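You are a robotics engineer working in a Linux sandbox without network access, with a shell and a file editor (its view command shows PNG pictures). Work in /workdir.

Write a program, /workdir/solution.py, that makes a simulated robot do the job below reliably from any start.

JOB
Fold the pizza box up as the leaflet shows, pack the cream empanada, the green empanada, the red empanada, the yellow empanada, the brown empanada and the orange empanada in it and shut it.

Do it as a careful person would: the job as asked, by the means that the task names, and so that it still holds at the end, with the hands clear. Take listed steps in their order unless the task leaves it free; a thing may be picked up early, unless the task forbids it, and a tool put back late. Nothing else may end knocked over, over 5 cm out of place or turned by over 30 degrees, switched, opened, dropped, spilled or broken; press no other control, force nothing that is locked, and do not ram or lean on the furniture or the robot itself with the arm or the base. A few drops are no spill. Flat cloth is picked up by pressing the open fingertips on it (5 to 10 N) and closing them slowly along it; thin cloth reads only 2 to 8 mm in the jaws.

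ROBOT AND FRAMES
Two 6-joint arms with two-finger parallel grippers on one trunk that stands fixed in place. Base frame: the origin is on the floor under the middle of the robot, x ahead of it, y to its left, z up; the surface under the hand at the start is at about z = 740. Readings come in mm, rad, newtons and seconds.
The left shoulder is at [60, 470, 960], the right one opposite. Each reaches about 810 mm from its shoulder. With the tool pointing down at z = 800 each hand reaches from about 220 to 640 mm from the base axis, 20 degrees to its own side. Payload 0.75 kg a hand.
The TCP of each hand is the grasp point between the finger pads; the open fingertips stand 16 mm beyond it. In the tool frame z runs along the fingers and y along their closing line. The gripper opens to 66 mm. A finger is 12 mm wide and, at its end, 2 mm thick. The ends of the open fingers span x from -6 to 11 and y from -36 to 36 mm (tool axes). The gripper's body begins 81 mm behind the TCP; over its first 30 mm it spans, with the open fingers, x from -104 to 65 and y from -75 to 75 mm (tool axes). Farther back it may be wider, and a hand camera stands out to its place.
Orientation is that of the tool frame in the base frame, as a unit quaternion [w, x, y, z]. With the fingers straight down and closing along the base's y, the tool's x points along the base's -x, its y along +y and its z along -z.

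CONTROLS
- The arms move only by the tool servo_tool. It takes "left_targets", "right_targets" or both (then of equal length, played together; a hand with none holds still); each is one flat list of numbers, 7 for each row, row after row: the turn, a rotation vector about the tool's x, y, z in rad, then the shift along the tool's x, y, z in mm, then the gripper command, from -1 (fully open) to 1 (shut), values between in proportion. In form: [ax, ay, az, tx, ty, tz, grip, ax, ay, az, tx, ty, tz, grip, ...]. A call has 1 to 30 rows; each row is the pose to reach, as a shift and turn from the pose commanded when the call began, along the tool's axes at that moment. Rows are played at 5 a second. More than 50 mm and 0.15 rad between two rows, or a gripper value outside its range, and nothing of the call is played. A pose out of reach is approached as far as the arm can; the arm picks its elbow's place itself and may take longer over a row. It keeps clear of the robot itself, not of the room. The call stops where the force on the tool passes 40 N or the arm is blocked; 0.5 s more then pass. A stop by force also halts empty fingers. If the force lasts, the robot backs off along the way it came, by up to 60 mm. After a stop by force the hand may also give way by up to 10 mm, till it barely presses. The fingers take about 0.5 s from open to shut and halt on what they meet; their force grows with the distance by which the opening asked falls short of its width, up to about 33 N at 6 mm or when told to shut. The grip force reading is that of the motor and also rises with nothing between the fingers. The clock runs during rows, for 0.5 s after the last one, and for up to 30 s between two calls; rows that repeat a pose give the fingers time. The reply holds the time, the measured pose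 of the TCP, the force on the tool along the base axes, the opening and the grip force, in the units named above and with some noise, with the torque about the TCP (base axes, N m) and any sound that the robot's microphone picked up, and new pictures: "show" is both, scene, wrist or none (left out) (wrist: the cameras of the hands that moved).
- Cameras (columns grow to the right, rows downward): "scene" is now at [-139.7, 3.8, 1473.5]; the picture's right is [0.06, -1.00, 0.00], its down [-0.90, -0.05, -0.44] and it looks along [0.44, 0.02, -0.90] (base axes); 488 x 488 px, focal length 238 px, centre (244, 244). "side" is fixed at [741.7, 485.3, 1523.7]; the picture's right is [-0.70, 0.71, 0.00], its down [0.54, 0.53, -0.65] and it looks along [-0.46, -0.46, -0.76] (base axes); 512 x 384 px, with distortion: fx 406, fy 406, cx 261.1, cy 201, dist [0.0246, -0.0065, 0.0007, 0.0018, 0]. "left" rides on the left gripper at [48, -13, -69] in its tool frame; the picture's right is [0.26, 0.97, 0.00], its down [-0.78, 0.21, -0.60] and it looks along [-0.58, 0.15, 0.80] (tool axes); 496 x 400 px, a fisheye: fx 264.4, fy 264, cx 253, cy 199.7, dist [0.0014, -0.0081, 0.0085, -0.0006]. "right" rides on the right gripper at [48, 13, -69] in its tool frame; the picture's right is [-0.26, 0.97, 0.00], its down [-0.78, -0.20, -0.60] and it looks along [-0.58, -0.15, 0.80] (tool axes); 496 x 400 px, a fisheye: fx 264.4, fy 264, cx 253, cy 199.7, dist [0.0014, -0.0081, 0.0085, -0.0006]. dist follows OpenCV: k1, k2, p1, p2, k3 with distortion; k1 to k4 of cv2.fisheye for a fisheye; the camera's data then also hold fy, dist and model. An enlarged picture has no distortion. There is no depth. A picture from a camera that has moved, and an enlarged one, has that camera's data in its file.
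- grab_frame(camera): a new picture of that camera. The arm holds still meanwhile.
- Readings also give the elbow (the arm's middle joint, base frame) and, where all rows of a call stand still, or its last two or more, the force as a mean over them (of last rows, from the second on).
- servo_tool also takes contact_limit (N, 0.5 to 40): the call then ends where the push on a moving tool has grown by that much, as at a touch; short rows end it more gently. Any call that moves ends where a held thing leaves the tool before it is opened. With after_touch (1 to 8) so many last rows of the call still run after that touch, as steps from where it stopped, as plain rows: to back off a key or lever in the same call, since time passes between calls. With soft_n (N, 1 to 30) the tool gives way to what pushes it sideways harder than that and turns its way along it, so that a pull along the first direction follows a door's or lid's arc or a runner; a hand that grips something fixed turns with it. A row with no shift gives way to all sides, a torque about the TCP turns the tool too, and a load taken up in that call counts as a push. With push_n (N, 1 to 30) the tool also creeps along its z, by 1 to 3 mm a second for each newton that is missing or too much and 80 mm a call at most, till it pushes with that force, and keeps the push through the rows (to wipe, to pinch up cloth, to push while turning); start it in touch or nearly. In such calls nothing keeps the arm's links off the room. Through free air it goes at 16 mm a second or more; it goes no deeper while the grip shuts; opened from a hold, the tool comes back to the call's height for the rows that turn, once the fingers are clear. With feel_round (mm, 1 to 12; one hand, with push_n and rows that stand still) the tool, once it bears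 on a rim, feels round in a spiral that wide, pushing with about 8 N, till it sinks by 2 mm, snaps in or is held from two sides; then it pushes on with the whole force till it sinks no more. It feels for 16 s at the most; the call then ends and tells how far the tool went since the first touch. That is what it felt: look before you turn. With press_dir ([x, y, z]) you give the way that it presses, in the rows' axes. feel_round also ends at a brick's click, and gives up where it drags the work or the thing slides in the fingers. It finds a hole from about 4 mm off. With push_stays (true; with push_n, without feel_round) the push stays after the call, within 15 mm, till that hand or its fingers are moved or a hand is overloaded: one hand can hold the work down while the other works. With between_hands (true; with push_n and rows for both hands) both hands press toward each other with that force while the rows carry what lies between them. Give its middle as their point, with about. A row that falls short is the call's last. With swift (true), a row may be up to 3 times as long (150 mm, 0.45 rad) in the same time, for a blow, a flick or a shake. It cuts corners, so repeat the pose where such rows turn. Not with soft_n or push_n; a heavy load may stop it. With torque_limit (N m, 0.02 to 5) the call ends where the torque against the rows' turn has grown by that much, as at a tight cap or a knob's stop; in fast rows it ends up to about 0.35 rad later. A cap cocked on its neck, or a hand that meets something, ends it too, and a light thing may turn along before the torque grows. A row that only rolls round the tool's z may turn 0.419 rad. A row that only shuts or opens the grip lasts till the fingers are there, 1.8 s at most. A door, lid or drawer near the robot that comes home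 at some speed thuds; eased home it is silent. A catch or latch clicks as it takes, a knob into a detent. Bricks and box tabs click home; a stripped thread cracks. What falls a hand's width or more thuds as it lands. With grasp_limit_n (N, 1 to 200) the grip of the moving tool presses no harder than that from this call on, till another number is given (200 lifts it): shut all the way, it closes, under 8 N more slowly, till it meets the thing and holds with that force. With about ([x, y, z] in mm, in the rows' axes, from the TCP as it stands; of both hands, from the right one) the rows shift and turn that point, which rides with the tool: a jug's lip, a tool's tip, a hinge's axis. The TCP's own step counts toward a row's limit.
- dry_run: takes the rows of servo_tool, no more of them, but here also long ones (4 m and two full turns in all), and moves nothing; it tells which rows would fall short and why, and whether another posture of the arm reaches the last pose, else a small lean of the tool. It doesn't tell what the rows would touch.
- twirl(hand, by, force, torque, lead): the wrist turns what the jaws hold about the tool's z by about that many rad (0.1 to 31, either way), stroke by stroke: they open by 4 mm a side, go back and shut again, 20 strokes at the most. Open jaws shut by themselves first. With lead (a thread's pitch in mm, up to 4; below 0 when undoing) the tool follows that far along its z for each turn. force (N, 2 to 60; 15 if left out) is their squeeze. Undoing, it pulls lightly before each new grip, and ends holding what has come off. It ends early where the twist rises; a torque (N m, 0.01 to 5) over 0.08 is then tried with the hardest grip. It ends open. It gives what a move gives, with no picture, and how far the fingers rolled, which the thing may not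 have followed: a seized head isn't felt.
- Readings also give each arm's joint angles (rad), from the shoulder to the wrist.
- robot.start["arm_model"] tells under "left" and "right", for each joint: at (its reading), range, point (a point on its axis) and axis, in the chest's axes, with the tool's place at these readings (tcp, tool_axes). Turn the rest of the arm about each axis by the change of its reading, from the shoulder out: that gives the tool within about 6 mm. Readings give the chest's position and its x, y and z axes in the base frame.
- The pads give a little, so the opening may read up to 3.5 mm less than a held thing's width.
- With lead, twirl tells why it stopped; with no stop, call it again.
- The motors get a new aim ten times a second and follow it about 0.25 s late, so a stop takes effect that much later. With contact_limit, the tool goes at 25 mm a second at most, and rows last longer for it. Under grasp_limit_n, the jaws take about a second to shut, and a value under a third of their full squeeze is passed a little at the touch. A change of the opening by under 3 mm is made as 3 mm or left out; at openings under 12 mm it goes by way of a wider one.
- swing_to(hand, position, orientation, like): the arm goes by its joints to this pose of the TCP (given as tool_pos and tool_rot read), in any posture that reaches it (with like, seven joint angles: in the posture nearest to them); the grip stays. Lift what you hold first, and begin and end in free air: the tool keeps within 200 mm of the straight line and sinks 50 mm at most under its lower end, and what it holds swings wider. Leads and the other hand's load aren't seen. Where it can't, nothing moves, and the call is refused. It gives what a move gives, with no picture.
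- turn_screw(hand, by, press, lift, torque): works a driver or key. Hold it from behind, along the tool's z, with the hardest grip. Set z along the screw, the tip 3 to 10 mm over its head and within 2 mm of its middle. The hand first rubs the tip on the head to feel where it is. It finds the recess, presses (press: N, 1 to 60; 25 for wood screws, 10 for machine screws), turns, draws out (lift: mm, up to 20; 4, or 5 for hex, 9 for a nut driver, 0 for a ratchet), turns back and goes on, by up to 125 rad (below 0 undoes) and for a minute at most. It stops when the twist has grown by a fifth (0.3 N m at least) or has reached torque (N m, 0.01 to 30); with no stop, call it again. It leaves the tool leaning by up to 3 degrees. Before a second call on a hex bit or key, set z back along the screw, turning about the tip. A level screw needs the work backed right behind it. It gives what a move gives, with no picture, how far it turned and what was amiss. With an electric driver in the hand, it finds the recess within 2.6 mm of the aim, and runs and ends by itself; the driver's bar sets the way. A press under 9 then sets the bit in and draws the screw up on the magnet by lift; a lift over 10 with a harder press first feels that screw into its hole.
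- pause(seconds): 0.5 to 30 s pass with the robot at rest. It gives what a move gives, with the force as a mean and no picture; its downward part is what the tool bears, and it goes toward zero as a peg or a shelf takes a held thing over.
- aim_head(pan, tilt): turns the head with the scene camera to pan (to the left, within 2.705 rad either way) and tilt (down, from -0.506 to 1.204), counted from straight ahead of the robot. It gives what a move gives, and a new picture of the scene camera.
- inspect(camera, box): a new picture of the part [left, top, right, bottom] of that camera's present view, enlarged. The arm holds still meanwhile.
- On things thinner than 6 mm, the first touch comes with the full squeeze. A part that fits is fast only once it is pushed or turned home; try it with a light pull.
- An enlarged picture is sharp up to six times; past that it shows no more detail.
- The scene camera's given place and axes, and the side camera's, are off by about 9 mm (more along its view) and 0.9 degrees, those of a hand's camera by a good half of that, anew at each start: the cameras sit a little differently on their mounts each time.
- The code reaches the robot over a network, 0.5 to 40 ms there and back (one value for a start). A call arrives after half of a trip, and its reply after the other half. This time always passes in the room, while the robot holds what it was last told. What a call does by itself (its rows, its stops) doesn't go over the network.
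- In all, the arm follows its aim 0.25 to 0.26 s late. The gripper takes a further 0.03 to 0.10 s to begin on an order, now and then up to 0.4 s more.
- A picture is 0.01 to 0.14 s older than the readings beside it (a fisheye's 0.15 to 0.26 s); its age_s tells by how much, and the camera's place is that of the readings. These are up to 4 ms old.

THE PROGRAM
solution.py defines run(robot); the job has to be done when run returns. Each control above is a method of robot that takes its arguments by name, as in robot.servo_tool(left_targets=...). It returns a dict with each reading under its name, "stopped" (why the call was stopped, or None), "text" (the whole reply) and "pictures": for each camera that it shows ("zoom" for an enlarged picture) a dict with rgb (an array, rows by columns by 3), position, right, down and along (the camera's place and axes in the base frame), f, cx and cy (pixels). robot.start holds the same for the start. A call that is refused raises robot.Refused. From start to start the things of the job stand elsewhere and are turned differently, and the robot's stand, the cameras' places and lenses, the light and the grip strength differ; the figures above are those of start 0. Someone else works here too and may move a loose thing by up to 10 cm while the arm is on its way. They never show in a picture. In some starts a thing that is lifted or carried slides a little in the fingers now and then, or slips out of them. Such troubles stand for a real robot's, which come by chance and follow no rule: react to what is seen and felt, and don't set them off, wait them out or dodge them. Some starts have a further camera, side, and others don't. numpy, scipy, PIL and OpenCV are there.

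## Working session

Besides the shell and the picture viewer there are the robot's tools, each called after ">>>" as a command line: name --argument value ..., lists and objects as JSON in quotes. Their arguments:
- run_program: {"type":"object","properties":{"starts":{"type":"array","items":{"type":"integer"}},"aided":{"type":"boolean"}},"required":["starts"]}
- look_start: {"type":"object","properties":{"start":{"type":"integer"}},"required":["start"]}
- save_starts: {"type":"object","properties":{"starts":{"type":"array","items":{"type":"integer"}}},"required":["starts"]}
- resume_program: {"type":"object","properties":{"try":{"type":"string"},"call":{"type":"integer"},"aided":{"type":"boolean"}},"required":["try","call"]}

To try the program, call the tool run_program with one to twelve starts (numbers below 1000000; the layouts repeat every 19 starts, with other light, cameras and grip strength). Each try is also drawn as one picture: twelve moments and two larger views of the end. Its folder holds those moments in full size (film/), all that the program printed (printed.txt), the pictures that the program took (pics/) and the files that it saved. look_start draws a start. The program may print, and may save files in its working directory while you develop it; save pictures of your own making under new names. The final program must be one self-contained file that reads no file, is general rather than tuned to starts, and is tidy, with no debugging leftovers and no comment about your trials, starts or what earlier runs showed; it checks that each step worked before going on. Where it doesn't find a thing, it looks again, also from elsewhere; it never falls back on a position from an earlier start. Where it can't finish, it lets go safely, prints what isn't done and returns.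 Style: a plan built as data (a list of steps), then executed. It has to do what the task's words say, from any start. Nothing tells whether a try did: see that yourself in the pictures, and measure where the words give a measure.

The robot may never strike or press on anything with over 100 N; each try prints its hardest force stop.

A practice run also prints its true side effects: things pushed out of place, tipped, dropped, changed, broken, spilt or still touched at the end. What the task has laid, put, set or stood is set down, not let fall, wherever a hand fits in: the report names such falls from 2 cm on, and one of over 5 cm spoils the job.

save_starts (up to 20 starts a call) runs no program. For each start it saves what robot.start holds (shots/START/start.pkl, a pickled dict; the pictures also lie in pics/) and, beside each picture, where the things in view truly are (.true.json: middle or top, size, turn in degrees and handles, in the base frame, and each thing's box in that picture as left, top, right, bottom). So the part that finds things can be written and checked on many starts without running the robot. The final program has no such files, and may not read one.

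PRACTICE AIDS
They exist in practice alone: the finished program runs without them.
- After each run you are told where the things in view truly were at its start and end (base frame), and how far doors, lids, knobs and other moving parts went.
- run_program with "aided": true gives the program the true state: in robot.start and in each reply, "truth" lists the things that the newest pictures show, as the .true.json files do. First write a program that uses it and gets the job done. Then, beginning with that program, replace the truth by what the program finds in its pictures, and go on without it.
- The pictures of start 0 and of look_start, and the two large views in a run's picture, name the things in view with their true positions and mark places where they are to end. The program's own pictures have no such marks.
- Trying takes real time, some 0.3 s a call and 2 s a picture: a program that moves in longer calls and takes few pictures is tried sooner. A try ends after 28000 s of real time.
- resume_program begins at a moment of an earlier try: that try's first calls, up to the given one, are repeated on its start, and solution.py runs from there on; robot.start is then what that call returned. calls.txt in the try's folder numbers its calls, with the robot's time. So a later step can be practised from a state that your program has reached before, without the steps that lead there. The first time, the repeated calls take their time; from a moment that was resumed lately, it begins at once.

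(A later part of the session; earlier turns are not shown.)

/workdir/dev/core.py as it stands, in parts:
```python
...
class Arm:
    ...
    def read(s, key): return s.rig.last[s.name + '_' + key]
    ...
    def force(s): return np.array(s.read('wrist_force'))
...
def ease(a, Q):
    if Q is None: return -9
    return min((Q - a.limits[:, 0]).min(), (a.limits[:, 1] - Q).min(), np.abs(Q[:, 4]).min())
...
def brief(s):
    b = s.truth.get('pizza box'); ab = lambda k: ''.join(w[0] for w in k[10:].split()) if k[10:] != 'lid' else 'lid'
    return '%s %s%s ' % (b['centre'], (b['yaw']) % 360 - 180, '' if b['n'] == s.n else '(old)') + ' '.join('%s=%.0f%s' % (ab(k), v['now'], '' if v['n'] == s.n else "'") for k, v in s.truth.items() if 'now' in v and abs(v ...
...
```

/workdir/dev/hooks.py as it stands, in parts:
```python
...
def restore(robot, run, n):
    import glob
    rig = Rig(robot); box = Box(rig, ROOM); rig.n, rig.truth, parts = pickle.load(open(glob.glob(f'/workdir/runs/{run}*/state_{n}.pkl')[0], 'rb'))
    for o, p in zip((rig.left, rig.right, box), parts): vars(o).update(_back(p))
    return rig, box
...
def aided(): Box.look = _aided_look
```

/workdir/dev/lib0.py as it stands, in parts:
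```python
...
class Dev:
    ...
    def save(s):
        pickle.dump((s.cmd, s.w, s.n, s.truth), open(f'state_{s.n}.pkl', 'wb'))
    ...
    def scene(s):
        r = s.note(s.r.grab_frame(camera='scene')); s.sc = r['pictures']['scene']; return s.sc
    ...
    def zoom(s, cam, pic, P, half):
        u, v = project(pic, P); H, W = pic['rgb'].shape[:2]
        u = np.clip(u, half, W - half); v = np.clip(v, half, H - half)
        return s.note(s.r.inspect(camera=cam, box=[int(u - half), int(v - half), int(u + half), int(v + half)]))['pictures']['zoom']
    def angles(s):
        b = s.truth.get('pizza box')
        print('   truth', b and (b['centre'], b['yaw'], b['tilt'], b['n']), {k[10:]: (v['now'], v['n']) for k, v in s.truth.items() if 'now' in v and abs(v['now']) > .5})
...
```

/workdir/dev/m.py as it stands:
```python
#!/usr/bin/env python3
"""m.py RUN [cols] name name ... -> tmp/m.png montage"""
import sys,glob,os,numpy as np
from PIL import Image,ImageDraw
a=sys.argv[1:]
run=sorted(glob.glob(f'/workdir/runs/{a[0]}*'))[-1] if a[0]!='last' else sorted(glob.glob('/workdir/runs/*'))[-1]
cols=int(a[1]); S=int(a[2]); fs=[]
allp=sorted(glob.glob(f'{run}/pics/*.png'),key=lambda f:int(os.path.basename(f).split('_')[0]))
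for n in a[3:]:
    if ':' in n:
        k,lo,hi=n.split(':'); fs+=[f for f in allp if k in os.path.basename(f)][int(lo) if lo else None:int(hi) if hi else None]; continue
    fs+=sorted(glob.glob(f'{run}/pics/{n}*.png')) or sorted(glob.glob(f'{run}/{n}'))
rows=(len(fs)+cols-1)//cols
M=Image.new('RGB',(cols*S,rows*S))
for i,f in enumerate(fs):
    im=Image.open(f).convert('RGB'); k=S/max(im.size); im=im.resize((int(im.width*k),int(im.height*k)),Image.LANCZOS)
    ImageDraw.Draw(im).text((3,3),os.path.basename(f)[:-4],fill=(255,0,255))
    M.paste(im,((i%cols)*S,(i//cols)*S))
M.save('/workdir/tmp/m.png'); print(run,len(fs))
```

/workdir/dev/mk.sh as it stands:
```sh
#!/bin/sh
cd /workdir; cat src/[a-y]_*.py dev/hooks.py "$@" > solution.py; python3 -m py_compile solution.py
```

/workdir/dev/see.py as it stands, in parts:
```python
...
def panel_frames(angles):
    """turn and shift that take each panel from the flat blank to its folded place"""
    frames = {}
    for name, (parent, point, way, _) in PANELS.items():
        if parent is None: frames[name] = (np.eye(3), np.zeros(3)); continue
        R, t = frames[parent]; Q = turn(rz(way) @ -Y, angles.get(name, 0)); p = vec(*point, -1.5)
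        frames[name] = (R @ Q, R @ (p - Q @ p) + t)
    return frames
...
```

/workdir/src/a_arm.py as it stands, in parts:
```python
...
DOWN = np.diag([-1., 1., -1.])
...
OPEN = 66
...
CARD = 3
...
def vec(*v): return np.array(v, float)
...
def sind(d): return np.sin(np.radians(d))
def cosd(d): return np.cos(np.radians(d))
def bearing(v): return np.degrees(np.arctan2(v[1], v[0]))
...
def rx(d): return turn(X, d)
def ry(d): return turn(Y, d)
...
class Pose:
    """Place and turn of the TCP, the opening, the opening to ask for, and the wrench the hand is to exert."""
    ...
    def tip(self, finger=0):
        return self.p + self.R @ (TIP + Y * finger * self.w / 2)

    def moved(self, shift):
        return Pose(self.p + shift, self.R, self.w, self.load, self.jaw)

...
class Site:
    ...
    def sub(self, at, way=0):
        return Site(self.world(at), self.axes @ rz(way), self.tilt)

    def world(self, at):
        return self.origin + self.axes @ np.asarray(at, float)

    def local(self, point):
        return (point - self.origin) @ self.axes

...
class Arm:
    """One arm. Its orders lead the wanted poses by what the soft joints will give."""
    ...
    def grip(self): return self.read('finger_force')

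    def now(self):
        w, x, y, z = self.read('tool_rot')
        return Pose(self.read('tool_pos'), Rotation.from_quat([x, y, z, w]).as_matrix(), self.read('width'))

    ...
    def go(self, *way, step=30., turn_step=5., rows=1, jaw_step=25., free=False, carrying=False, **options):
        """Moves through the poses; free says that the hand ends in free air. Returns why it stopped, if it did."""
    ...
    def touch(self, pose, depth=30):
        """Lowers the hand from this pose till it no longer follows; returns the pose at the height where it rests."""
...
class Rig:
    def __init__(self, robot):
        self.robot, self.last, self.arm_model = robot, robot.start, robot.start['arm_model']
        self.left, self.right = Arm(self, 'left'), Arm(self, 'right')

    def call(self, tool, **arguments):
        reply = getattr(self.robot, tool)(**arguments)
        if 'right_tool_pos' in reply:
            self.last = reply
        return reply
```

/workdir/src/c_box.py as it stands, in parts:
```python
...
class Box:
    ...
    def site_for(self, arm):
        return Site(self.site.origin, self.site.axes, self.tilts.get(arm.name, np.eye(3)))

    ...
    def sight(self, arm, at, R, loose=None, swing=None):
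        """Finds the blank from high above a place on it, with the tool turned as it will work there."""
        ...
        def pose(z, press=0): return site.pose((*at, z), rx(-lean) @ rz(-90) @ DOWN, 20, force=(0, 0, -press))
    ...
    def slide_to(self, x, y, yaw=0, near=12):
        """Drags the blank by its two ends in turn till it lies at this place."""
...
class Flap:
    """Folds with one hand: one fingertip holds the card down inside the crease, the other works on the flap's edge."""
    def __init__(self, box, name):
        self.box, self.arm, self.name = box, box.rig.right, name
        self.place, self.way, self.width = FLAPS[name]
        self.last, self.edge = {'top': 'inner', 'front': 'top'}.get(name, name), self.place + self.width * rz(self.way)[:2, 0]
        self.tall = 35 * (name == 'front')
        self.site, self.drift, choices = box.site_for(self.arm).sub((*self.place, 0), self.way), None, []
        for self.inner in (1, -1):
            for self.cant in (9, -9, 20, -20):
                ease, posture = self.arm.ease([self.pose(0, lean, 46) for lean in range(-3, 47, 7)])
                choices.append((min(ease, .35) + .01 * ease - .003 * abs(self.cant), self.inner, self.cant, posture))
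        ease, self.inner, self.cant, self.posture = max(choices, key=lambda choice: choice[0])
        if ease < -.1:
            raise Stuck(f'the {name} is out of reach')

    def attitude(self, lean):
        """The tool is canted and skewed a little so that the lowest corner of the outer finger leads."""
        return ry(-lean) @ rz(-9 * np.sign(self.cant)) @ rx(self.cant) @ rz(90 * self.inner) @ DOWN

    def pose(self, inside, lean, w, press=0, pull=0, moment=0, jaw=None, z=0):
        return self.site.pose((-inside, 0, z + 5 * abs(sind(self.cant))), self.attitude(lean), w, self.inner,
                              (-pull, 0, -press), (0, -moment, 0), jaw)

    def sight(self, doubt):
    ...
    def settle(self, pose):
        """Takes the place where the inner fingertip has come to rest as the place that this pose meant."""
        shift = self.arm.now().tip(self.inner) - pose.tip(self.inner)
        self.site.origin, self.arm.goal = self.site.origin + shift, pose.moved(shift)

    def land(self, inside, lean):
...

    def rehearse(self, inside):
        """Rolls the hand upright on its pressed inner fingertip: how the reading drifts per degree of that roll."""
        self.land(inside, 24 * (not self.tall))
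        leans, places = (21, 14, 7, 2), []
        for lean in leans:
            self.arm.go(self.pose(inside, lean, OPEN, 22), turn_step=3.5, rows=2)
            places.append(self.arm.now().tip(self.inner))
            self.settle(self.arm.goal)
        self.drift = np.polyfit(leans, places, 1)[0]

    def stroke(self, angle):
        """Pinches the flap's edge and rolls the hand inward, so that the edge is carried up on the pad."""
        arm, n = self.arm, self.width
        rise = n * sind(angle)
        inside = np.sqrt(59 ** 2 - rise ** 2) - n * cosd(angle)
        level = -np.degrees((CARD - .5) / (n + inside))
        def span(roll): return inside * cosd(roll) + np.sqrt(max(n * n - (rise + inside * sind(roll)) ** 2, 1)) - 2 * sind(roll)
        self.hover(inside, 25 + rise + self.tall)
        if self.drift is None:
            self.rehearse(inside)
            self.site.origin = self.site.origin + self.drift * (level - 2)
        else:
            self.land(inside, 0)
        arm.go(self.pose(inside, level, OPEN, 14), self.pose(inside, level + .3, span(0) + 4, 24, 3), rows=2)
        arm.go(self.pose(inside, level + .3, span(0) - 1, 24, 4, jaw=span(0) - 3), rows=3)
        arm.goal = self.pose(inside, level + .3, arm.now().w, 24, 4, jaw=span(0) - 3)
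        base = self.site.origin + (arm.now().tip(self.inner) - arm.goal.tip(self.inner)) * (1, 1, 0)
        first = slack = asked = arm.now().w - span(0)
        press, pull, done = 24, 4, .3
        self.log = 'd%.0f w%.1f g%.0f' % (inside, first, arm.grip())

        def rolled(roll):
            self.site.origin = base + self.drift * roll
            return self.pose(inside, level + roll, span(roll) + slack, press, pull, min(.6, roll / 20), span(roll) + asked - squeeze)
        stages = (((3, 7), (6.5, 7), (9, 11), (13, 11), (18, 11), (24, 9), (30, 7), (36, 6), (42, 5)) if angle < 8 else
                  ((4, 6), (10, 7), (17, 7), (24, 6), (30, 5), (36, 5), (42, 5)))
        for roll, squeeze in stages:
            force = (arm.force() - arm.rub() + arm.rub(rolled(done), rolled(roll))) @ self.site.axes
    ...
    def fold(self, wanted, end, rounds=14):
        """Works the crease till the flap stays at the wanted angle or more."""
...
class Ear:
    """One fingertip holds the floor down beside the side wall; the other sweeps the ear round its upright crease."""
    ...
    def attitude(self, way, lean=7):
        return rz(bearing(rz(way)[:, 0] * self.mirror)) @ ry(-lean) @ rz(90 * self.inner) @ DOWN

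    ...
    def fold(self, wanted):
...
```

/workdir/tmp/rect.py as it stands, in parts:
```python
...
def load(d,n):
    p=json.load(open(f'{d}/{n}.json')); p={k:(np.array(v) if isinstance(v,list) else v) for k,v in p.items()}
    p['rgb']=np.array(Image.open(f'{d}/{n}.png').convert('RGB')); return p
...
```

```bash
cd /workdir; python3 - <<'EOF'
s=open('/workdir/src/c_box.py').read()
a=s.index("    def rehearse(self, inside):"); b=s.index("    def stroke(self, angle):")
s=s[:a]+'''    def lean(self):
        across = (self.arm.now().R[:, 1] * -self.inner) @ self.site.tilt @ self.site.axes
        return bearing(across[::2]) - bearing((self.attitude(0)[:, 1] * -self.inner)[::2])

    def rehearse(self, inside):
        """Rolls the hand on its pressed inner fingertip till the outer one bears on the table.

        That tells how the reading drifts per degree of roll, and the lean at which both fingertips touch."""
        arm, leans, places = self.arm, [], []
        self.land(inside, 24)
        for lean in (21, 14, 7, 3, -1, -4, -7, -10):
            arm.go(self.pose(inside, lean, OPEN, 22), turn_step=3.5, rows=2)
            if lean > 0:
                leans, places = leans + [self.lean()], places + [arm.now().tip(self.inner)]
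                self.settle(arm.goal)
                continue
            self.drift, upright = np.polyfit(leans, places, 1)
            lifted = (arm.now().tip(self.inner) - upright - self.drift * self.lean())[2]
            if lifted > 1.2:
                self.level = self.lean() + np.degrees(lifted / OPEN)
                print('    level %.1f' % self.level, self.drift)
                break

'''+s[b:]
s=s.replace("        level = -np.degrees((CARD - .5) / (n + inside))\n","")
s=s.replace("self.tall = 35 * (name == 'front')","self.tall, self.level = 35 * (name == 'front'), -2.6")
s=s.replace("""self.drift * (level - 2)
        else:
            self.land(inside, 0)
        arm.go(self.pose(inside, level, OPEN, 14), self.pose(inside, level + .3, span(0) + 4, 24, 3), rows=2)
""","""self.drift * (self.level - 3)
        else:
            self.land(inside, 0)
        level = self.level
        arm.go(self.pose(inside, level, OPEN, 14), self.pose(inside, level + .3, span(0) + 4, 24, 3), rows=2)
        level += np.clip(self.level + .2 - self.lean(), -1, 1)
""")
s=s.replace("self.log = 'd%.0f w%.1f g%.0f' % (inside, first, arm.grip())","self.log = 'd%.0f l%.1f w%.1f g%.0f' % (inside, self.lean() - self.level, first, arm.grip())")
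open('/workdir/src/c_box.py','w').write(s)
EOF
cat > dev/t10.py <<'EOF'
def run(robot):
    aided(); rig,box=restore(robot,'086_start4',1024); a,l=rig.right,rig.left
    Flap(box,'flap').fold(88,180,8); box.slide_to(390,-200,near=15)
    print(scene(rig)); save(rig,box,'end')
EOF
sh dev/mk.sh dev/t10.py
```

```text
(no output)
```

>>> resume_program --try "086_start4" --call 1024 --aided true

```text
start 4: the program ran to its end; ended at 1425 s after 116 calls; force stops 1, the hardest at 41 N; side effects: none; picture: runs/088_start4/film.png
truly, at the start (base frame, mm): pizza box middle [359.0, -200.0, 741.0], turned 179.0 degrees; empanada middle [427.0, 194.0, 754.0], turned -91.0 degrees; pizza box inside top [359.0, -201.0, 743.0], turned 179.0 degrees; empanada middle [436.0, 292.0, 754.0], turned -101.0 degrees; empanada middle [505.0, 187.0, 754.0], turned -98.0 degrees; empanada middle [514.0, 285.0, 754.0], turned -88.0 degrees; empanada middle [582.0, 179.0, 754.0], turned -90.0 degrees; empanada middle [592.0, 278.0, 754.0], turned -99.0 degrees; baking sheet middle [508.0, 236.0, 744.0], turned -95.0 degrees; pizza box front wall middle [360.0, -69.0, 741.0], turned to -0.0 degrees (shut 90.0, open 0.0); pizza box wall top middle [360.0, -42.0, 741.0], turned to 0.0 degrees (shut 90.0, open 0.0); pizza box inner wall middle [360.0, -15.0, 741.0], turned to 0.0 degrees (shut 90.0, open 0.0); pizza box right front ear middle [234.0, -66.0, 741.0], turned to -0.0 degrees (shut 90.0, open 0.0); pizza box left front ear middle [485.0, -69.0, 741.0], turned to -0.0 degrees (shut 90.0, open 0.0); pizza box right side middle [233.0, -199.0, 741.0], turned to 0.0 degrees (shut 90.0, open 0.0); pizza box left side middle [484.0, -201.0, 741.0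], turned to 0.0 degrees (shut 90.0, open 0.0)
truly, at the end (base frame, mm): pizza box middle [374.0, -201.0, 742.0], turned -176.0 degrees; empanada middle [427.0, 194.0, 754.0], turned -91.0 degrees; pizza box inside top [374.0, -203.0, 743.0], turned -176.0 degrees; empanada middle [436.0, 292.0, 754.0], turned -101.0 degrees; empanada middle [505.0, 187.0, 754.0], turned -98.0 degrees; empanada middle [514.0, 285.0, 754.0], turned -88.0 degrees; empanada middle [582.0, 179.0, 754.0], turned -90.0 degrees; empanada middle [592.0, 278.0, 754.0], turned -99.0 degrees; pizza box left back ear middle [459.0, -308.0, 766.0], turned to 68.1 degrees (shut 90.0, open 0.0); pizza box right back ear middle [306.0, -318.0, 766.0], turned to 71.8 degrees (shut 90.0, open 0.0); pizza box back wall middle [383.0, -331.0, 741.0], turned to -0.0 degrees (shut 90.0, open 0.0); pizza box left side middle [476.0, -194.0, 766.0], turned to 88.7 degrees (shut 90.0, open 0.0); pizza box right side middle [272.0, -208.0, 766.0], turned to 88.7 degrees (shut 90.0, open 0.0); pizza box wall top middle [366.0, -98.0, 790.0], turned to 81.1 degrees (shut 90.0, open 0.0); pizza box lid middle [392.0, -456.0, 741.0], turned to -0.0 degrees (shut 90.0, open 0.0); pizza box inner wall middle [367.0, -101.0, 767.0], turned to 97.9 degrees (shut 90.0, open 0.0)
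truly, parts that move: pizza box front wall turns from 90 (shut) to 0 (open) degrees: -0 at the start, -0 to 89.5 on the way, 89.5 at the end; pizza box wall top turns from 90 (shut) to 0 (open) degrees: 0 at the start, 0 to 81.1 on the way, 81.1 at the end; pizza box inner wall turns from 90 (shut) to 0 (open) degrees: 0 at the start, 0 to 97.9 on the way, 97.9 at the end; pizza box right front ear turns from 90 (shut) to 0 (open) degrees: -0 at the start, -0 to -0 on the way, -0 at the end; pizza box left front ear turns from 90 (shut) to 0 (open) degrees: -0 at the start, -0 to -0 on the way, -0 at the end; pizza box right side turns from 90 (shut) to 0 (open) degrees: 0 at the start, 0 to 88.7 on the way, 88.7 at the end; pizza box left side turns from 90 (shut) to 0 (open) degrees: 0 at the start, 0 to 88.8 on the way, 88.7 at the end; pizza box lid flap turns from 90 (shut) to 0 (open) degrees: 0 at the start, 0 to 172 on the way, 96 at the end
    level -4.8 [0.4 0.1 0.2]
    flap d19 l0.4 w1.2 g9 |3 w-4 g7 F9,24 |6 w-4 g7 F11,32 |9 w-4 g23 F12,28 |13 w-6 g11 F11,25 |18 w-10 g15 F10,24 |24 w-14 g14 F11,26 => 7 1052 
    flap d19 l0.3 w0.7 g9 |3 w-6 g2 F8,17 => 10 1066 
    flap d19 l0.2 w2.8 g14 |4 w0 g14 F9,20 |10 w-4 g8 F10,27 |17 w-4 g5 F11,28 |24 w-7 g7 F10,28 |30 w-6 g4 F10,32 |36 w-6 g6 F10,32 |42 w-6 g10 F9,30 => 31 1086 
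  [1095] stopped in row 4 (right hand): the force on the tool passed its limit at 41 N (the readings are from after the stop); the commande
    flap flatten d24 |w40/37 g9 F6,18 |w31/26 g12 F7,26 |w21/21 g12 F-2,7 => 39 1099 
    flap flatten d27 |w39/38 g0 F8,20 |w24/27 g0 F6,21 |w10/8 g11 F8,26 => 82 1113 
    flap flatten d47 |w52/52 g0 F9,22 |w35/36 g0 F7,24 |w22/22 g0 F8,25 |162 F3,18 |168 F2,17 |172 F2,18 => 96 1130 
[374, -201, 742] 4 fs=89 ns=89 fw=97' nw=95' flap=96' front=90' top=81 inner=98 ffe=90' nfe=90' fbe=68 nbe=72
SAVED 1140 end [374, -201, 742] 4 fs=89 ns=89 fw=97' nw=95' flap=96' front=90' top=81 inner=98 ffe=90' nfe=90' fbe=68 nbe=72
```

```bash
cd /workdir; cat > dev/t11.py <<'EOF'
def tr(rig): return ' '.join(str(rig.true(k)) for k in ('back','lid','flap','far wing','near wing','far back ear','near back ear','far side','near side'))+' '+brief(rig)[:19]+' tilt %s'%rig.truth['pizza box']['tilt']
def run(robot):
    aided(); rig,box=restore(robot,'088_start4',1140); a,l=rig.right,rig.left
    R=rx(-45)@DOWN; ls=box.site_for(l)
    box.sight(a,(0,-358),DOWN,swing=a.ease([box.site.pose((0,-358,170),DOWN,66)])[1]); rs=box.rs=box.site
    box.sight(l,(0,130),R,swing=l.ease([ls.pose((0,130,170),R,66)])[1]); ls=box.ls=box.site
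    l.go(ls.pose((0,135,90),R,0),ls.pose((0,125,38),R,0),free=True); l.go(ls.pose((0,109,38),R,0),free=True)
    def PR(phi,w,push=0,up=0,jaw=None):
        Q=rx(-phi); return rs.pose(vec(0,-106.6,-1.5)+Q@vec(0,-250,9+up),rx(-phi-6)@DOWN,w,0,Q@vec(0,push,push/4),jaw=jaw)
    print('ease',[round(a.ease([PR(p,3) for p in range(0,e,10)])[0],2) for e in (61,71,81,91)])
    a.go(PR(0,40,up=60),PR(0,40),free=True); a.go(PR(0,3,jaw=0),rows=4); print(a.now().w,a.grip()); save(rig,box,'gripped')
    for phi,push in ((0,8),(8,12),(16,14),(24,12),(35,8),(50,5),(70,4),(88,3)):
        st=a.go(PR(phi,3,push,jaw=0),step=10,turn_step=3,show='scene'); print(phi,tr(rig),a.force(),l.force())
    zoom(rig,box.site.world((0,-100,60)),70)
    a.go(PR(88,3,0,jaw=0),PR(70,3,jaw=0),PR(50,3,jaw=0),PR(50,40),PR(50,40,up=70),free=True); print(scene(rig)); zoom(rig,box.site.world((0,-100,60)),70); save(rig,box,'up')
EOF
sh dev/mk.sh dev/t11.py
```

```text
(no output)
```

>>> resume_program --try "088_start4" --call 1140 --aided true

```text
start 4: the program ran to its end; ended at 1454 s after 26 calls; force stops 1, the hardest at 41 N; side effects: pz box front is still touched; pz box flap is still touched; picture: runs/089_start4/film.png
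truly, at the start (base frame, mm): pizza box middle [359.0, -200.0, 741.0], turned 179.0 degrees; empanada middle [427.0, 194.0, 754.0], turned -91.0 degrees; pizza box inside top [359.0, -201.0, 743.0], turned 179.0 degrees; empanada middle [436.0, 292.0, 754.0], turned -101.0 degrees; empanada middle [505.0, 187.0, 754.0], turned -98.0 degrees; empanada middle [514.0, 285.0, 754.0], turned -88.0 degrees; empanada middle [582.0, 179.0, 754.0], turned -90.0 degrees; empanada middle [592.0, 278.0, 754.0], turned -99.0 degrees; baking sheet middle [508.0, 236.0, 744.0], turned -95.0 degrees; pizza box front wall middle [360.0, -69.0, 741.0], turned to -0.0 degrees (shut 90.0, open 0.0); pizza box wall top middle [360.0, -42.0, 741.0], turned to 0.0 degrees (shut 90.0, open 0.0); pizza box inner wall middle [360.0, -15.0, 741.0], turned to 0.0 degrees (shut 90.0, open 0.0); pizza box right front ear middle [234.0, -66.0, 741.0], turned to -0.0 degrees (shut 90.0, open 0.0); pizza box left front ear middle [485.0, -69.0, 741.0], turned to -0.0 degrees (shut 90.0, open 0.0); pizza box right side middle [233.0, -199.0, 741.0], turned to 0.0 degrees (shut 90.0, open 0.0); pizza box left side middle [484.0, -201.0, 741.0], turned to 0.0 degrees (shut 90.0, open 0.0)
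truly, at the end (base frame, mm): pizza box middle [349.0, -204.0, 758.0], turned -176.0 degrees; empanada middle [427.0, 194.0, 754.0], turned -91.0 degrees; pizza box inside top [349.0, -206.0, 760.0], turned -176.0 degrees; empanada middle [436.0, 292.0, 754.0], turned -101.0 degrees; empanada middle [505.0, 187.0, 754.0], turned -98.0 degrees; empanada middle [514.0, 285.0, 754.0], turned -88.0 degrees; empanada middle [582.0, 179.0, 754.0], turned -90.0 degrees; empanada middle [592.0, 278.0, 754.0], turned -99.0 degrees; pizza box lid flap middle [379.0, -323.0, 977.0], turned to 88.0 degrees (shut 90.0, open 0.0); pizza box wall top middle [346.0, -98.0, 800.0], turned to 80.8 degrees (shut 90.0, open 0.0); pizza box front wall middle [343.0, -96.0, 775.0], turned to 89.5 degrees (shut 90.0, open 0.0); pizza box inner wall middle [344.0, -103.0, 777.0], turned to 98.2 degrees (shut 90.0, open 0.0); pizza box right front ear middle [271.0, -104.0, 783.0], turned to 89.6 degrees (shut 90.0, open 0.0); pizza box lid middle [371.0, -350.0, 877.0], turned to 80.2 degrees (shut 90.0, open 0.0); pizza box left lid wing middle [464.0, -324.0, 870.0], turned to 97.1 degrees (shut 90.0, open 0.0); pizza box right lid wing middle [275.0, -337.0, 888.0], turned to 94.6 degrees (shut 90.0, open 0.0)
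truly, parts that move: pizza box front wall turns from 90 (shut) to 0 (open) degrees: -0 at the start, -0 to 90.5 on the way, 89.5 at the end; pizza box wall top turns from 90 (shut) to 0 (open) degrees: 0 at the start, 0 to 81.1 on the way, 80.8 at the end; pizza box inner wall turns from 90 (shut) to 0 (open) degrees: 0 at the start, 0 to 98.2 on the way, 98.2 at the end; pizza box right front ear turns from 90 (shut) to 0 (open) degrees: -0 at the start, -0 to 89.6 on the way, 89.6 at the end; pizza box left front ear turns from 90 (shut) to 0 (open) degrees: -0 at the start, -0 to 90.8 on the way, 89.6 at the end; pizza box right side turns from 90 (shut) to 0 (open) degrees: 0 at the start, 0 to 88.7 on the way, 88.7 at the end; pizza box left side turns from 90 (shut) to 0 (open) degrees: 0 at the start, 0 to 88.8 on the way, 88.7 at the end; pizza box lid flap turns from 90 (shut) to 0 (open) degrees: 0 at the start, 0 to 172 on the way, 88 at the end
ease [np.float64(0.44), np.float64(0.25), np.float64(0.07), np.float64(-0.08)]
2.0 23.9
SAVED 1152 gripped [376, -202, 742] 3 fs=89' ns=89' fw=97 nw=95 flap=97 front=90 top=81 inner=98 ffe=90 nfe=90' fbe=68' nbe=72'
0 -0' 0 98 97 95 68' 72' 89' 89' [379, -199, 741] 3  tilt 0 [ 0.2 -6.6  0.4] [-3.1  8.3  2.7]
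8 -0' 7 96 97 95 68' 72' 89' 89' [381, -197, 741] 3  tilt 0 [ 4.5 -8.9 -1.7] [-2.   9.5  3.9]
16 -0' 13 95 97 95 68' 72' 89' 89' [382, -196, 741] 2  tilt 0 [  3.8 -10.8   1.9] [-2.6 10.7  5.1]
24 -0' 22 93 97 95 68' 72' 89' 89' [382, -195, 741] 2  tilt 0 [ 0.  -9.2  1.9] [-2.3  9.5  3.3]
35 -0' 31 91 97 95 68' 72' 89' 89' [379, -197, 742] 2  tilt 0 [ 0.5 -3.8 -1.3] [-1.6  5.5  1.7]
50 -0' 46 90 97 95 68' 72' 89' 89' [366, -201, 745] 3  tilt 1 [-3.  -2.4  1.3] [-3.1  3.6  1.4]
70 -0' 66 90 97 95 68' 72' 89' 89' [351, -203, 753] 4  tilt 5 [-2.  -3.2  0.8] [-3.3  5.   2.2]
  [1160] right hand out of reach, approached as far as the arm can: row 7 (row 7: joint 5 at its end (1 is at the shoulder); short by 8.0 m
88 -0' 80 88 97 95 68' 72' 89' 89' [349, -204, 758] 4  tilt 7 [-2.4 -3.6  0.3] [-2.8  4.1  0.9]
  [1163] right hand out of reach, approached as far as the arm can: row 1 (row 1: joint 5 at its end (1 is at the shoulder); short by 18.0 
[349, -204, 758] 4 fs=89' ns=89' fw=97 nw=95' flap=88 front=90 top=81 inner=98 lid=80 ffe=90 nfe=90 fbe=68' nbe=72'
SAVED 1166 up [349, -204, 758] 4 fs=89' ns=89' fw=97 nw=95' flap=88 front=90 top=81 inner=98 lid=80 ffe=90 nfe=90 fbe=68' nbe=72'
```

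```bash
cd /workdir; python3 dev/m.py 089 3 430 scene:-9:-8 scene:-6:-5 zoom:-1:
```

```text
/workdir/runs/089_start4 3
```

View /workdir/tmp/m.png

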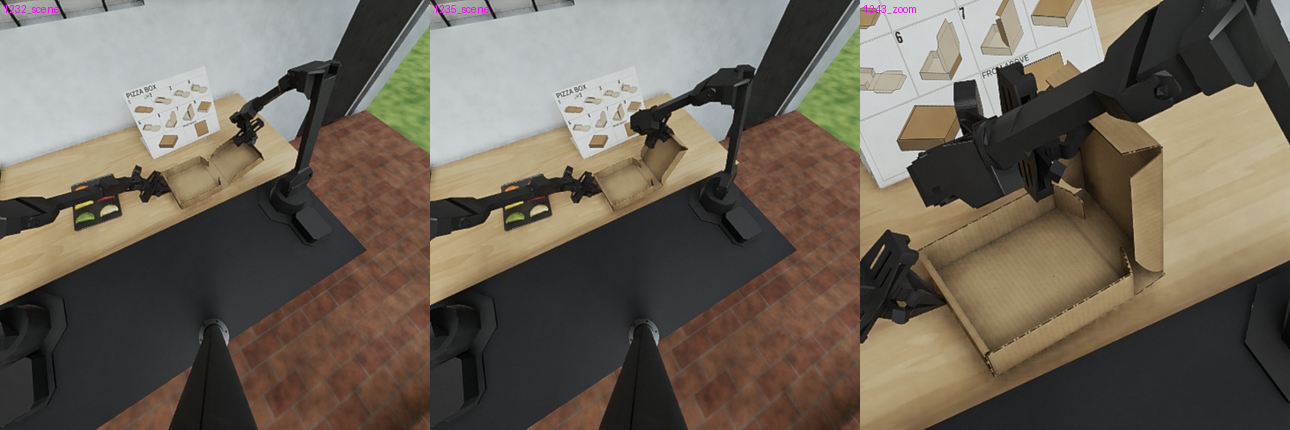

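```bash
cd /workdir; cat > dev/t11.py <<'EOF'
def tr(rig): return ' '.join(str(rig.true(k)) for k in ('back','lid','flap','far wing','near wing','far back ear','near back ear'))+' '+brief(rig)[:19]+' tilt %s'%rig.truth['pizza box']['tilt']
def run(robot):
    aided(); rig,box=restore(robot,'088_start4',1140); a,l=rig.right,rig.left
    for n in ('far back ear','near back ear'):
        try: Ear(box,n).fold(box.angles[n]+3)
        except Stuck as e: print(e)
    R=rx(-45)@DOWN; ls=box.site_for(l)
    box.sight(a,(0,-130),DOWN,swing=a.ease([box.site.pose((0,-130,170),DOWN,66)])[1]); rs=box.rs=box.site
    def PA(z,F=0): return rs.pose((0,-135,z),rx(25)@DOWN,6,-1,(0,0,-F))
    a.go(PA(70),PA(20),free=True,grasp_limit_n=200); a.go(a.touch(PA(8,24)))
    box.sight(l,(0,130),R,swing=l.ease([ls.pose((0,130,170),R,66)])[1]); ls=box.ls=box.site
    def PL(b,F=0,out=0): Q=rx(b); return ls.pose(vec(0,-106.6,0)+Q@vec(0,215+out,28),rx(-40-b/2)@DOWN,0,0,Q@vec(0,-F,0))
    l.go(ls.pose((0,135,90),R,0),PL(0,0,15),free=True); save(rig,box,'anchored')
    for b,F in ((0,12),(8,12),(16,12),(24,12),(32,10),(42,9),(25,9),(12,10),(0,10)):
        l.go(PL(b,F),step=8,show='scene'); print(b,tr(rig),ls.local(l.now().tip()),l.force())
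    l.go(PL(0,0,6),free=True); a.go(PA(0),PA(70),PA(160),free=True)
    print(scene(rig)); zoom(rig,box.site.world((0,-100,60)),70); save(rig,box,'up')
EOF
sh dev/mk.sh dev/t11.py
```

```text
(no output)
```

>>> resume_program --try "088_start4" --call 1140 --aided true

```text
start 4: the program ran to its end; ended at 1532 s after 73 calls; force stops 1, the hardest at 43 N; side effects: none; picture: runs/090_start4/film.png
truly, at the start (base frame, mm): pizza box middle [359.0, -200.0, 741.0], turned 179.0 degrees; empanada middle [427.0, 194.0, 754.0], turned -91.0 degrees; pizza box inside top [359.0, -201.0, 743.0], turned 179.0 degrees; empanada middle [436.0, 292.0, 754.0], turned -101.0 degrees; empanada middle [505.0, 187.0, 754.0], turned -98.0 degrees; empanada middle [514.0, 285.0, 754.0], turned -88.0 degrees; empanada middle [582.0, 179.0, 754.0], turned -90.0 degrees; empanada middle [592.0, 278.0, 754.0], turned -99.0 degrees; baking sheet middle [508.0, 236.0, 744.0], turned -95.0 degrees; pizza box front wall middle [360.0, -69.0, 741.0], turned to -0.0 degrees (shut 90.0, open 0.0); pizza box wall top middle [360.0, -42.0, 741.0], turned to 0.0 degrees (shut 90.0, open 0.0); pizza box inner wall middle [360.0, -15.0, 741.0], turned to 0.0 degrees (shut 90.0, open 0.0); pizza box right front ear middle [234.0, -66.0, 741.0], turned to -0.0 degrees (shut 90.0, open 0.0); pizza box left front ear middle [485.0, -69.0, 741.0], turned to -0.0 degrees (shut 90.0, open 0.0); pizza box right side middle [233.0, -199.0, 741.0], turned to 0.0 degrees (shut 90.0, open 0.0); pizza box left side middle [484.0, -201.0, 741.0], turned to 0.0 degrees (shut 90.0, open 0.0)
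truly, at the end (base frame, mm): pizza box middle [302.0, -158.0, 741.0], turned -167.0 degrees; empanada middle [427.0, 194.0, 754.0], turned -91.0 degrees; pizza box inside top [302.0, -160.0, 743.0], turned -167.0 degrees; empanada middle [436.0, 292.0, 754.0], turned -101.0 degrees; empanada middle [505.0, 187.0, 754.0], turned -98.0 degrees; empanada middle [514.0, 285.0, 754.0], turned -88.0 degrees; empanada middle [582.0, 179.0, 754.0], turned -90.0 degrees; empanada middle [592.0, 278.0, 754.0], turned -99.0 degrees; pizza box wall top middle [278.0, -53.0, 792.0], turned to 44.7 degrees (shut 90.0, open 0.0); pizza box front wall middle [278.0, -52.0, 766.0], turned to 85.3 degrees (shut 90.0, open 0.0); pizza box inner wall middle [283.0, -75.0, 784.0], turned to 75.7 degrees (shut 90.0, open 0.0); pizza box right front ear middle [206.0, -73.0, 768.0], turned to 88.9 degrees (shut 90.0, open 0.0); pizza box right side middle [200.0, -181.0, 766.0], turned to 84.4 degrees (shut 90.0, open 0.0); pizza box left side middle [403.0, -135.0, 766.0], turned to 84.4 degrees (shut 90.0, open 0.0); pizza box left back ear middle [401.0, -248.0, 768.0], turned to 76.6 degrees (shut 90.0, open 0.0); pizza box back wall middle [330.0, -286.0, 745.0], turned to 7.2 degrees (shut 90.0, open 0.0)
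truly, parts that move: pizza box front wall turns from 90 (shut) to 0 (open) degrees: -0 at the start, -0 to 90.7 on the way, 85.3 at the end; pizza box wall top turns from 90 (shut) to 0 (open) degrees: 0 at the start, 0 to 81.1 on the way, 44.7 at the end; pizza box inner wall turns from 90 (shut) to 0 (open) degrees: 0 at the start, 0 to 107.2 on the way, 75.7 at the end; pizza box right front ear turns from 90 (shut) to 0 (open) degrees: -0 at the start, -0 to 93.3 on the way, 88.9 at the end; pizza box left front ear turns from 90 (shut) to 0 (open) degrees: -0 at the start, -0 to 89.7 on the way, 89.7 at the end; pizza box right side turns from 90 (shut) to 0 (open) degrees: 0 at the start, 0 to 89.5 on the way, 84.4 at the end; pizza box left side turns from 90 (shut) to 0 (open) degrees: 0 at the start, 0 to 90 on the way, 84.4 at the end; pizza box left back ear turns from 90 (shut) to 0 (open) degrees: 68.1 at the start, 68 to 138.1 on the way, 76.6 at the end
  [1146] stopped in row 5 (right hand): the force on the tool passed its limit at 43 N (the readings are from after the stop); the commande
    far back ear land [0. 0. 0.] |68,90 w66 g0 F[-0. -0.  5.] |68,90 w51 g0 F[-5. -3. 15.] |68,90 w28 g0 F[-3. -3. 12.] |68,90 w8 g0 F[-0. -1. 10.] => seen 68 true 68
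    far back ear land [1.  0.3 3.5] |68,89 w65 g0 F[-0. -1. 34.] |78,88 w50 g0 F[ 1. -0. 21.] |129,88 w27 g0 F[-5. -0. 21.] |138,88 w14 g14 F[-8. -4. 29.] => seen 77 true 77
    near back ear land [-3.3 -3.3 -0.9] |72,90 w64 g0 F[-1. -2. 23.] |72,88 w48 g0 F[-4. -1. 23.] |115,88 w27 g0 F[-3. -2. 24.] |132,88 w14 g14 F[ 2. -5. 36.] => seen 74 true 74
  [1179] right hand out of reach, approached as far as the arm can: row 6 (row 6: the arm would meet the robot's body; short by 1.0 mm and 
  [1180] right hand out of reach, approached as far as the arm can: row 1 (row 1: the arm would meet the robot's body; short by 7.0 mm and 
  [1181] right hand out of reach, approached as far as the arm can: row 1 (row 1: the arm would meet the robot's body; short by 7.0 mm and 
    near back ear land [-2.  -2.3 -0.5] |74,88 w65 g0 F[ 0.  1. 22.] |74,88 w49 g0 F[-0. -2. 21.] |116,88 w28 g0 F[ 3.  1. 23.] |123,88 w25 g0 F[ 3.  2. 20.] => seen 76 true 76
SAVED 1199 anchored [300, -150, 741] 12 fs=89' ns=88' fw=97' nw=95' flap=96' front=90 top=78 inner=101 ffe=90' nfe=90 fbe=77 nbe=76
0 -0 0 96' 97 95' 77 76 [302, -157, 742] 12 tilt 0 [ -0.4 105.9  31.7] [-4.4 15.6  5.9]
8 8 0 96' 97 95' 77 76 [302, -159, 755] 13 tilt 7 [-0.9 99.6 58.7] [ 1.7  4.9 -0.5]
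16 15 0 96' 97 95' 77 76 [302, -162, 769] 13 tilt 15 [-10.5  89.1  88. ] [1.1 2.7 0.6]
24 18 2 96' 97 95' 77 76 [303, -165, 780] 13 tilt 20 [ -7.   78.  113.3] [-2.9 13.   3.9]
32 21 7 96' 97' 95' 77 77 [304, -171, 797] 13 tilt 28 [ -3.6  61.7 140.8] [-3.9 13.4  5.1]
42 38 0 96' 97' 95' 79 79 [306, -180, 807] 13 tilt 38 [ -2.6  36.6 161.3] [-0.3  8.3  4.9]
25 21 0 96' 97 95' 77 76 [303, -165, 780] 13 tilt 21 [ -6.6  76.5 116.2] [ 2.1 -2.4 -0.6]
12 16 0 96' 97 95' 77 76 [302, -163, 771] 13 tilt 16 [-11.8  93.5  75.3] [-0.8  2.7  1. ]
0 10 0 96' 97 95' 77 76 [302, -160, 760] 13 tilt 10 [ -9.5 100.5  34.6] [-3.3  6.1  2.8]
[302, -158, 741] 13 fs=84 ns=84 fw=97' nw=95' flap=96' front=85 top=45 inner=76 back=7 ffe=90' nfe=89 fbe=77 nbe=76
SAVED 1213 up [302, -158, 741] 13 fs=84 ns=84 fw=97' nw=95' flap=96' front=85 top=45 inner=76 back=7 ffe=90' nfe=89 fbe=77 nbe=76
```

```bash
cd /workdir; ls runs/090_start4/pics | tail -6; python3 dev/m.py 090 4 330 scene:-11:-2 zoom:-1: ; python3 - <<'EOF'
import pickle,glob
for f in sorted(glob.glob('/workdir/runs/090_start4/fit_*.pkl')):
    T=pickle.load(open(f,'rb'))[4]; print(f[-8:-4],[(T['pizza box '+k]['now'],T['pizza box '+k]['n']) for k in ('wall top','left side','right side')])
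from PIL import Image
fs=sorted(glob.glob('/workdir/runs/090_start4/pics/*scene.png'),key=lambda f:int(f.split('/')[-1].split('_')[0]))[-11:-1]
M=Image.new('RGB',(5*280,2*280))
for i,f in enumerate(fs): M.paste(Image.open(f).crop((170,160,280,270)).resize((280,280),Image.LANCZOS),(i%5*280,i//5*280))
M.save('/workdir/tmp/m.png')
EOF
```

```text
1290_scene.json
1290_scene.png
1291_scene.json
1291_scene.png
1292_zoom.json
1292_zoom.png
/workdir/runs/090_start4 10
1144 [(81.1, 1144), (88.7, 1144), (88.7, 1144)]
1153 [(81.0, 1153), (90.0, 1153), (88.7, 1144)]
1162 [(79.6, 1162), (88.5, 1162), (89.5, 1162)]
1166 [(79.6, 1166), (88.5, 1166), (89.5, 1166)]
1175 [(78.5, 1175), (88.6, 1175), (88.5, 1175)]
1184 [(78.3, 1184), (88.6, 1184), (88.4, 1184)]
1188 [(78.3, 1184), (88.6, 1188), (88.4, 1188)]
1198 [(78.3, 1198), (88.6, 1194), (88.5, 1194)]
```

View /workdir/tmp/m.png

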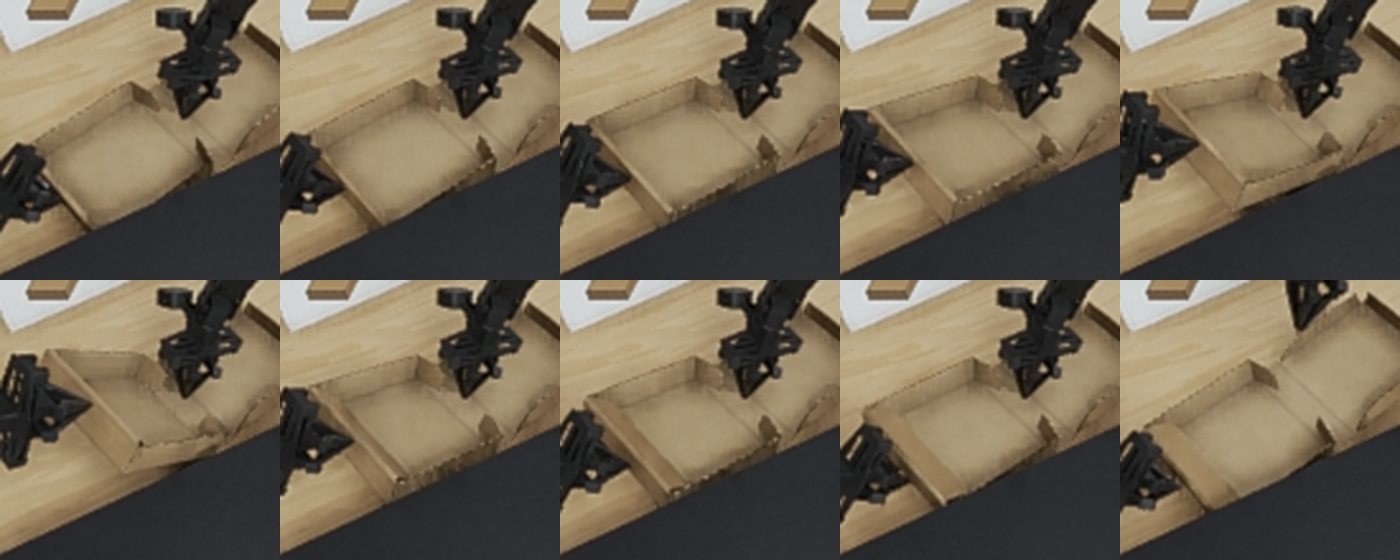

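```bash
cd /workdir; python3 - <<'EOF'
s=open('/workdir/src/a_arm.py').read()
s=s.replace("""        self.left, self.right = Arm(self, 'left'), Arm(self, 'right')
""","""        self.left, self.right, self.clicks = Arm(self, 'left'), Arm(self, 'right'), 0
""").replace("""            self.last = reply
""","""            self.last = reply
        self.clicks += sum(line.count('click') for line in reply['text'].splitlines() if line.startswith('heard'))
""")
open('/workdir/src/a_arm.py','w').write(s)
s=open('/workdir/dev/hooks.py').read()
s+='''def tr(tag, *arms, keys=('front','top','inner','far front ear','near front ear','far side','near side','back','lid')):
    r = RIG; r.call('grab_frame', camera='scene'); b = r.truth.get('pizza box')
    print('   ', r.n, tag, '|', ' '.join(str(r.true(k)) for k in keys), brief(r)[:19], b and b['tilt'], *['| %s w%.0f g%.0f F%s' % (np.round(v), a.now().w, a.grip(), np.round(a.force())) for a, v in arms])
'''
open('/workdir/dev/hooks.py','w').write(s)
EOF
cat > src/d_lock.py <<'EOF'


# ---------------------------------------------------------------- work for both hands

FRONT, BACK = vec(0, 106.6, 0), vec(0, -106.6, -CARD / 2)


class Helper:
    """The left hand at the front wall. Its places are counted outward and upward from the wall's crease."""

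    def __init__(self, box):
        self.box, self.arm = box, box.rig.left
        self.site = box.site_for(self.arm).sub(FRONT)
        for self.lean in range(36, 60, 4):
            if self.arm.ease([self.pose(-14, z, 0) for z in (25, 70)])[0] > .15:
                break
        R = rx(-self.lean - 8) @ DOWN
        box.sight(self.arm, (-40, 150), R, swing=self.arm.ease([self.site.pose((-40, 45, 170), R, OPEN)])[1])
        self.site = box.site.sub(FRONT)

    def pose(self, out, z, w, push=0, press=0, tipped=0):
        Q, hinge = rx(tipped), BACK - FRONT
        return self.site.pose(hinge + Q @ (vec(-45, out, z) - hinge), ry(-20) @ rx(-self.lean - tipped / 2) @ DOWN, w, 1,
                              Q @ vec(0, -push, -press))

    def tip(self):
        return self.site.local(self.arm.now().tip(1))

    def stand_wall(self, out, push):
        self.arm.go(self.pose(70, 90, OPEN), self.pose(70, 28, OPEN), free=True, grasp_limit_n=200)
        self.arm.go(self.pose(45, 26, OPEN), self.pose(out, 30, OPEN, push), step=5)
        tr('stand', (self.arm, self.tip()))

    def hold(self):
        """Pushes the wall nearly upright with the lower finger, then bears on its turned-over part with the upper."""
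        out, w, z = 15, 38 / cosd(self.lean), 58 - 38 * sind(self.lean) / cosd(self.lean)
        self.stand_wall(out, 5)
        for press in (0, 4, 8, 8):
            out += np.clip(3 + self.tip()[2] / 9 - self.tip()[1], -4, 6)
            self.arm.go(self.pose(out, z, w, 5 - press / 2, press), step=4, jaw_step=5, rows=2)
            tr('hold %.0f' % out, (self.arm, self.tip()))

    def tip_tray(self, angle):
        """Pushes the wall against the ears and swings the whole tray up about the back crease, and most of the way back."""
        self.stand_wall(2, 10)
        for a in (10, 20, 30, angle, 28, 15):
            self.arm.go(self.pose(0, 32, OPEN, 12, tipped=a), step=8)
            tr('tip %d' % a, (self.arm, self.tip()))
        self.arm.go(self.pose(60, 35, OPEN, tipped=12), step=8, free=True)

    def press_ridge(self, out):
        self.arm.go(self.pose(30, 40, OPEN), self.pose(30, 80, 40), self.pose(out, 70, 0), free=True)
        self.arm.go(self.arm.touch(self.pose(out, 55, 0, 5, 31)))
        tr('ridge', (self.arm, self.tip()))

    def back_up(self):
        self.arm.go(self.pose(25, 90, 0), self.pose(20, 36, 0), self.pose(3, 36, 0), step=20, free=True)

    def leave(self):
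        _, out, z = self.tip()
        w = self.arm.now().w
        self.arm.go(self.pose(out + 3, z + 8, w), self.pose(50, z + 30, w), self.pose(120, 150, OPEN), free=True)


class Anchor:
    """The right hand's fingertips hold the blank down, the hand leaning away from the front wall."""

    def __init__(self, box, at):
        self.arm, self.at = box.rig.right, at
        box.sight(self.arm, at, DOWN, swing=self.arm.ease([box.site.pose((*at, 170), DOWN, OPEN)])[1])
        self.site = box.site
        self.arm.go(self.pose(80), self.pose(20), free=True, grasp_limit_n=200)
        self.arm.go(self.arm.touch(self.pose(8, 24)))

    def pose(self, z, press=0):
        return self.site.pose((*self.at, z), rx(20) @ DOWN, 6, -1, (0, 0, -press))

    def lift(self):
        self.arm.go(self.pose(0), self.pose(12), step=3)
        self.arm.go(self.pose(100), free=True)


class Roll:
    """The right hand rolls the front wall over the ears and squeezes it till its tabs click into the floor."""

    def __init__(self, box, site):
        self.rig, self.arm, self.site = box.rig, box.rig.right, site.sub(FRONT)

    def pose(self, out, z, w, press=0, pull=0, lean=0, jaw=None):
        return self.site.pose((62, out, z), rx(lean) @ DOWN, w, -1, (0, pull, -press), jaw=jaw)

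    def tip(self):
        return self.site.local(self.arm.now().tip(-1))

    def turn_down(self):
        arm = self.arm
        arm.go(self.pose(-70, 90, 46), self.pose(-32, 72, 46), free=True, grasp_limit_n=200)
        arm.go(arm.touch(self.pose(-32, 62, 46, 8, 2)))
        for press, pull in ((18, 5), (25, 7), (27, 10), (27, 3), (27, 12), (27, 0), (27, 12), (27, 5)):
            z = self.tip()[2]
            if z < 40:
                break
            arm.go(self.pose(3 - np.sqrt(35 ** 2 - (55 - z) ** 2), z - 1, 44, press, pull), rows=4)
            tr('press', (arm, self.tip()))
        else:
            return False
        for jaw in (32, 24, 16, 8, 0):
            w = max(jaw, 9)
            arm.go(self.pose(3 - w, max(self.tip()[2] - 3, 12), w, 15, jaw=jaw), rows=3)
            tr('pinch', (arm, self.tip()))
        self.rig.call('pause', seconds=1.5)
        return 5 < arm.now().w < 14

    def seat(self):
        """Rolls the pinch inward, which draws the inner wall down, and eases it."""
        arm, clicks, (_, out, z) = self.arm, self.rig.clicks, self.tip()
        for lean in (7, 14, 20, 8):
            arm.go(self.pose(out, z - lean / 6, 9, 18, lean=lean, jaw=0), rows=3)
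            tr('seat', (arm, self.tip()))
        arm.go(self.pose(out - 3, z - 3, 16, lean=4), rows=4)
        tr('ease', (arm, self.tip()))
        return self.rig.clicks > clicks

    def press_home(self):
        out = self.site.local(self.arm.now().tip())[1]
        self.arm.go(self.pose(out - 20, 30, 40), self.pose(out - 20, 70, 40), self.pose(out - 4, 66, 0), free=True)
        self.arm.go(self.arm.touch(self.pose(out - 4, 55, 0, 28)))
        tr('home', (self.arm, self.tip()))
        self.arm.go(self.pose(out - 4, 70, 0), self.pose(-60, 130, OPEN), free=True)


class Lid:
    """The right hand's lower finger gets under the lid's end and carries it round its two creases."""

    def __init__(self, box, site):
        self.arm, self.site = box.rig.right, site

    def pose(self, back, lid=0, off=0, push=0, press=0):
        angle = back + lid
        lean = np.interp(angle, (8, 30, 90, 180), (45, 65, 65, 20))
        R, t = panel_frames({'back': back, 'lid': lid})['lid']
        corner, under = R @ vec(-20, -358, -CARD) + t, rx(-max(angle, 90 - lean))
        tip = corner + under @ vec(0, 30, -off)
        return self.site.pose((*tip[:2], max(tip[2], 6)), rx(lean) @ DOWN, OPEN, -1, R @ vec(0, push, press))

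    def get_under(self, back):
        beside = self.pose(back, off=12).moved(self.site.axes @ (-85 * Y))
        high = beside.moved(Z * 130)
        self.arm.go(Pose(vec(*self.arm.goal.p[:2], max(high.p[2], self.arm.goal.p[2])), self.arm.goal.R, OPEN), high, beside,
                    self.pose(back, off=12), turn_step=7, free=True, grasp_limit_n=200)
        tr('under', (self.arm, self.site.local(self.arm.now().tip(-1))))

    def sweep(self, *way):
        for part in way:
            self.arm.go(self.pose(*part), step=12)
            tr('sweep %s' % (part,), (self.arm, self.site.local(self.arm.now().tip(-1))), keys=('top', 'back', 'lid', 'flap', 'far wing', 'near wing', 'far back ear'))

    def stand(self, back):
        self.get_under(back)
        self.sweep(*[(a,) for a in np.linspace(back, 92, 8)], (75,), (58,), (40,))
        beside = self.pose(40).moved(self.site.axes @ (-70 * Y))
        self.arm.go(beside, beside.moved(Z * 130), self.site.pose((0, -80, 260), DOWN, OPEN), turn_step=7, free=True)
EOF
cat > dev/t11.py <<'EOF'
def run(robot):
    aided(); rig,box=restore(robot,'090_start4',1213); a,l=rig.right,rig.left
    l.go(l.goal.moved(vec(0,60,60)),l.goal.moved(vec(0,150,200)),free=True)
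    box.slide_to(380,-210,near=15); save(rig,box,'slid')
    an=Anchor(box,(-35,0)); h=Helper(box); h.hold(); an.lift(); box.rs,box.ls=an.site,h.site
    Lid(box,an.site).stand(box.angles['back']); save(rig,box,'stood')
    box.sight(a,(60,-20),DOWN); r=Roll(box,box.site); print(r.turn_down()); h.press_ridge(-11); print(r.seat()); r.press_home(); h.leave()
    print(scene(rig)); zoom(rig,box.site.world((0,-50,60)),70); save(rig,box,'locked')
EOF
sh dev/mk.sh dev/t11.py
```

```text
(no output)
```

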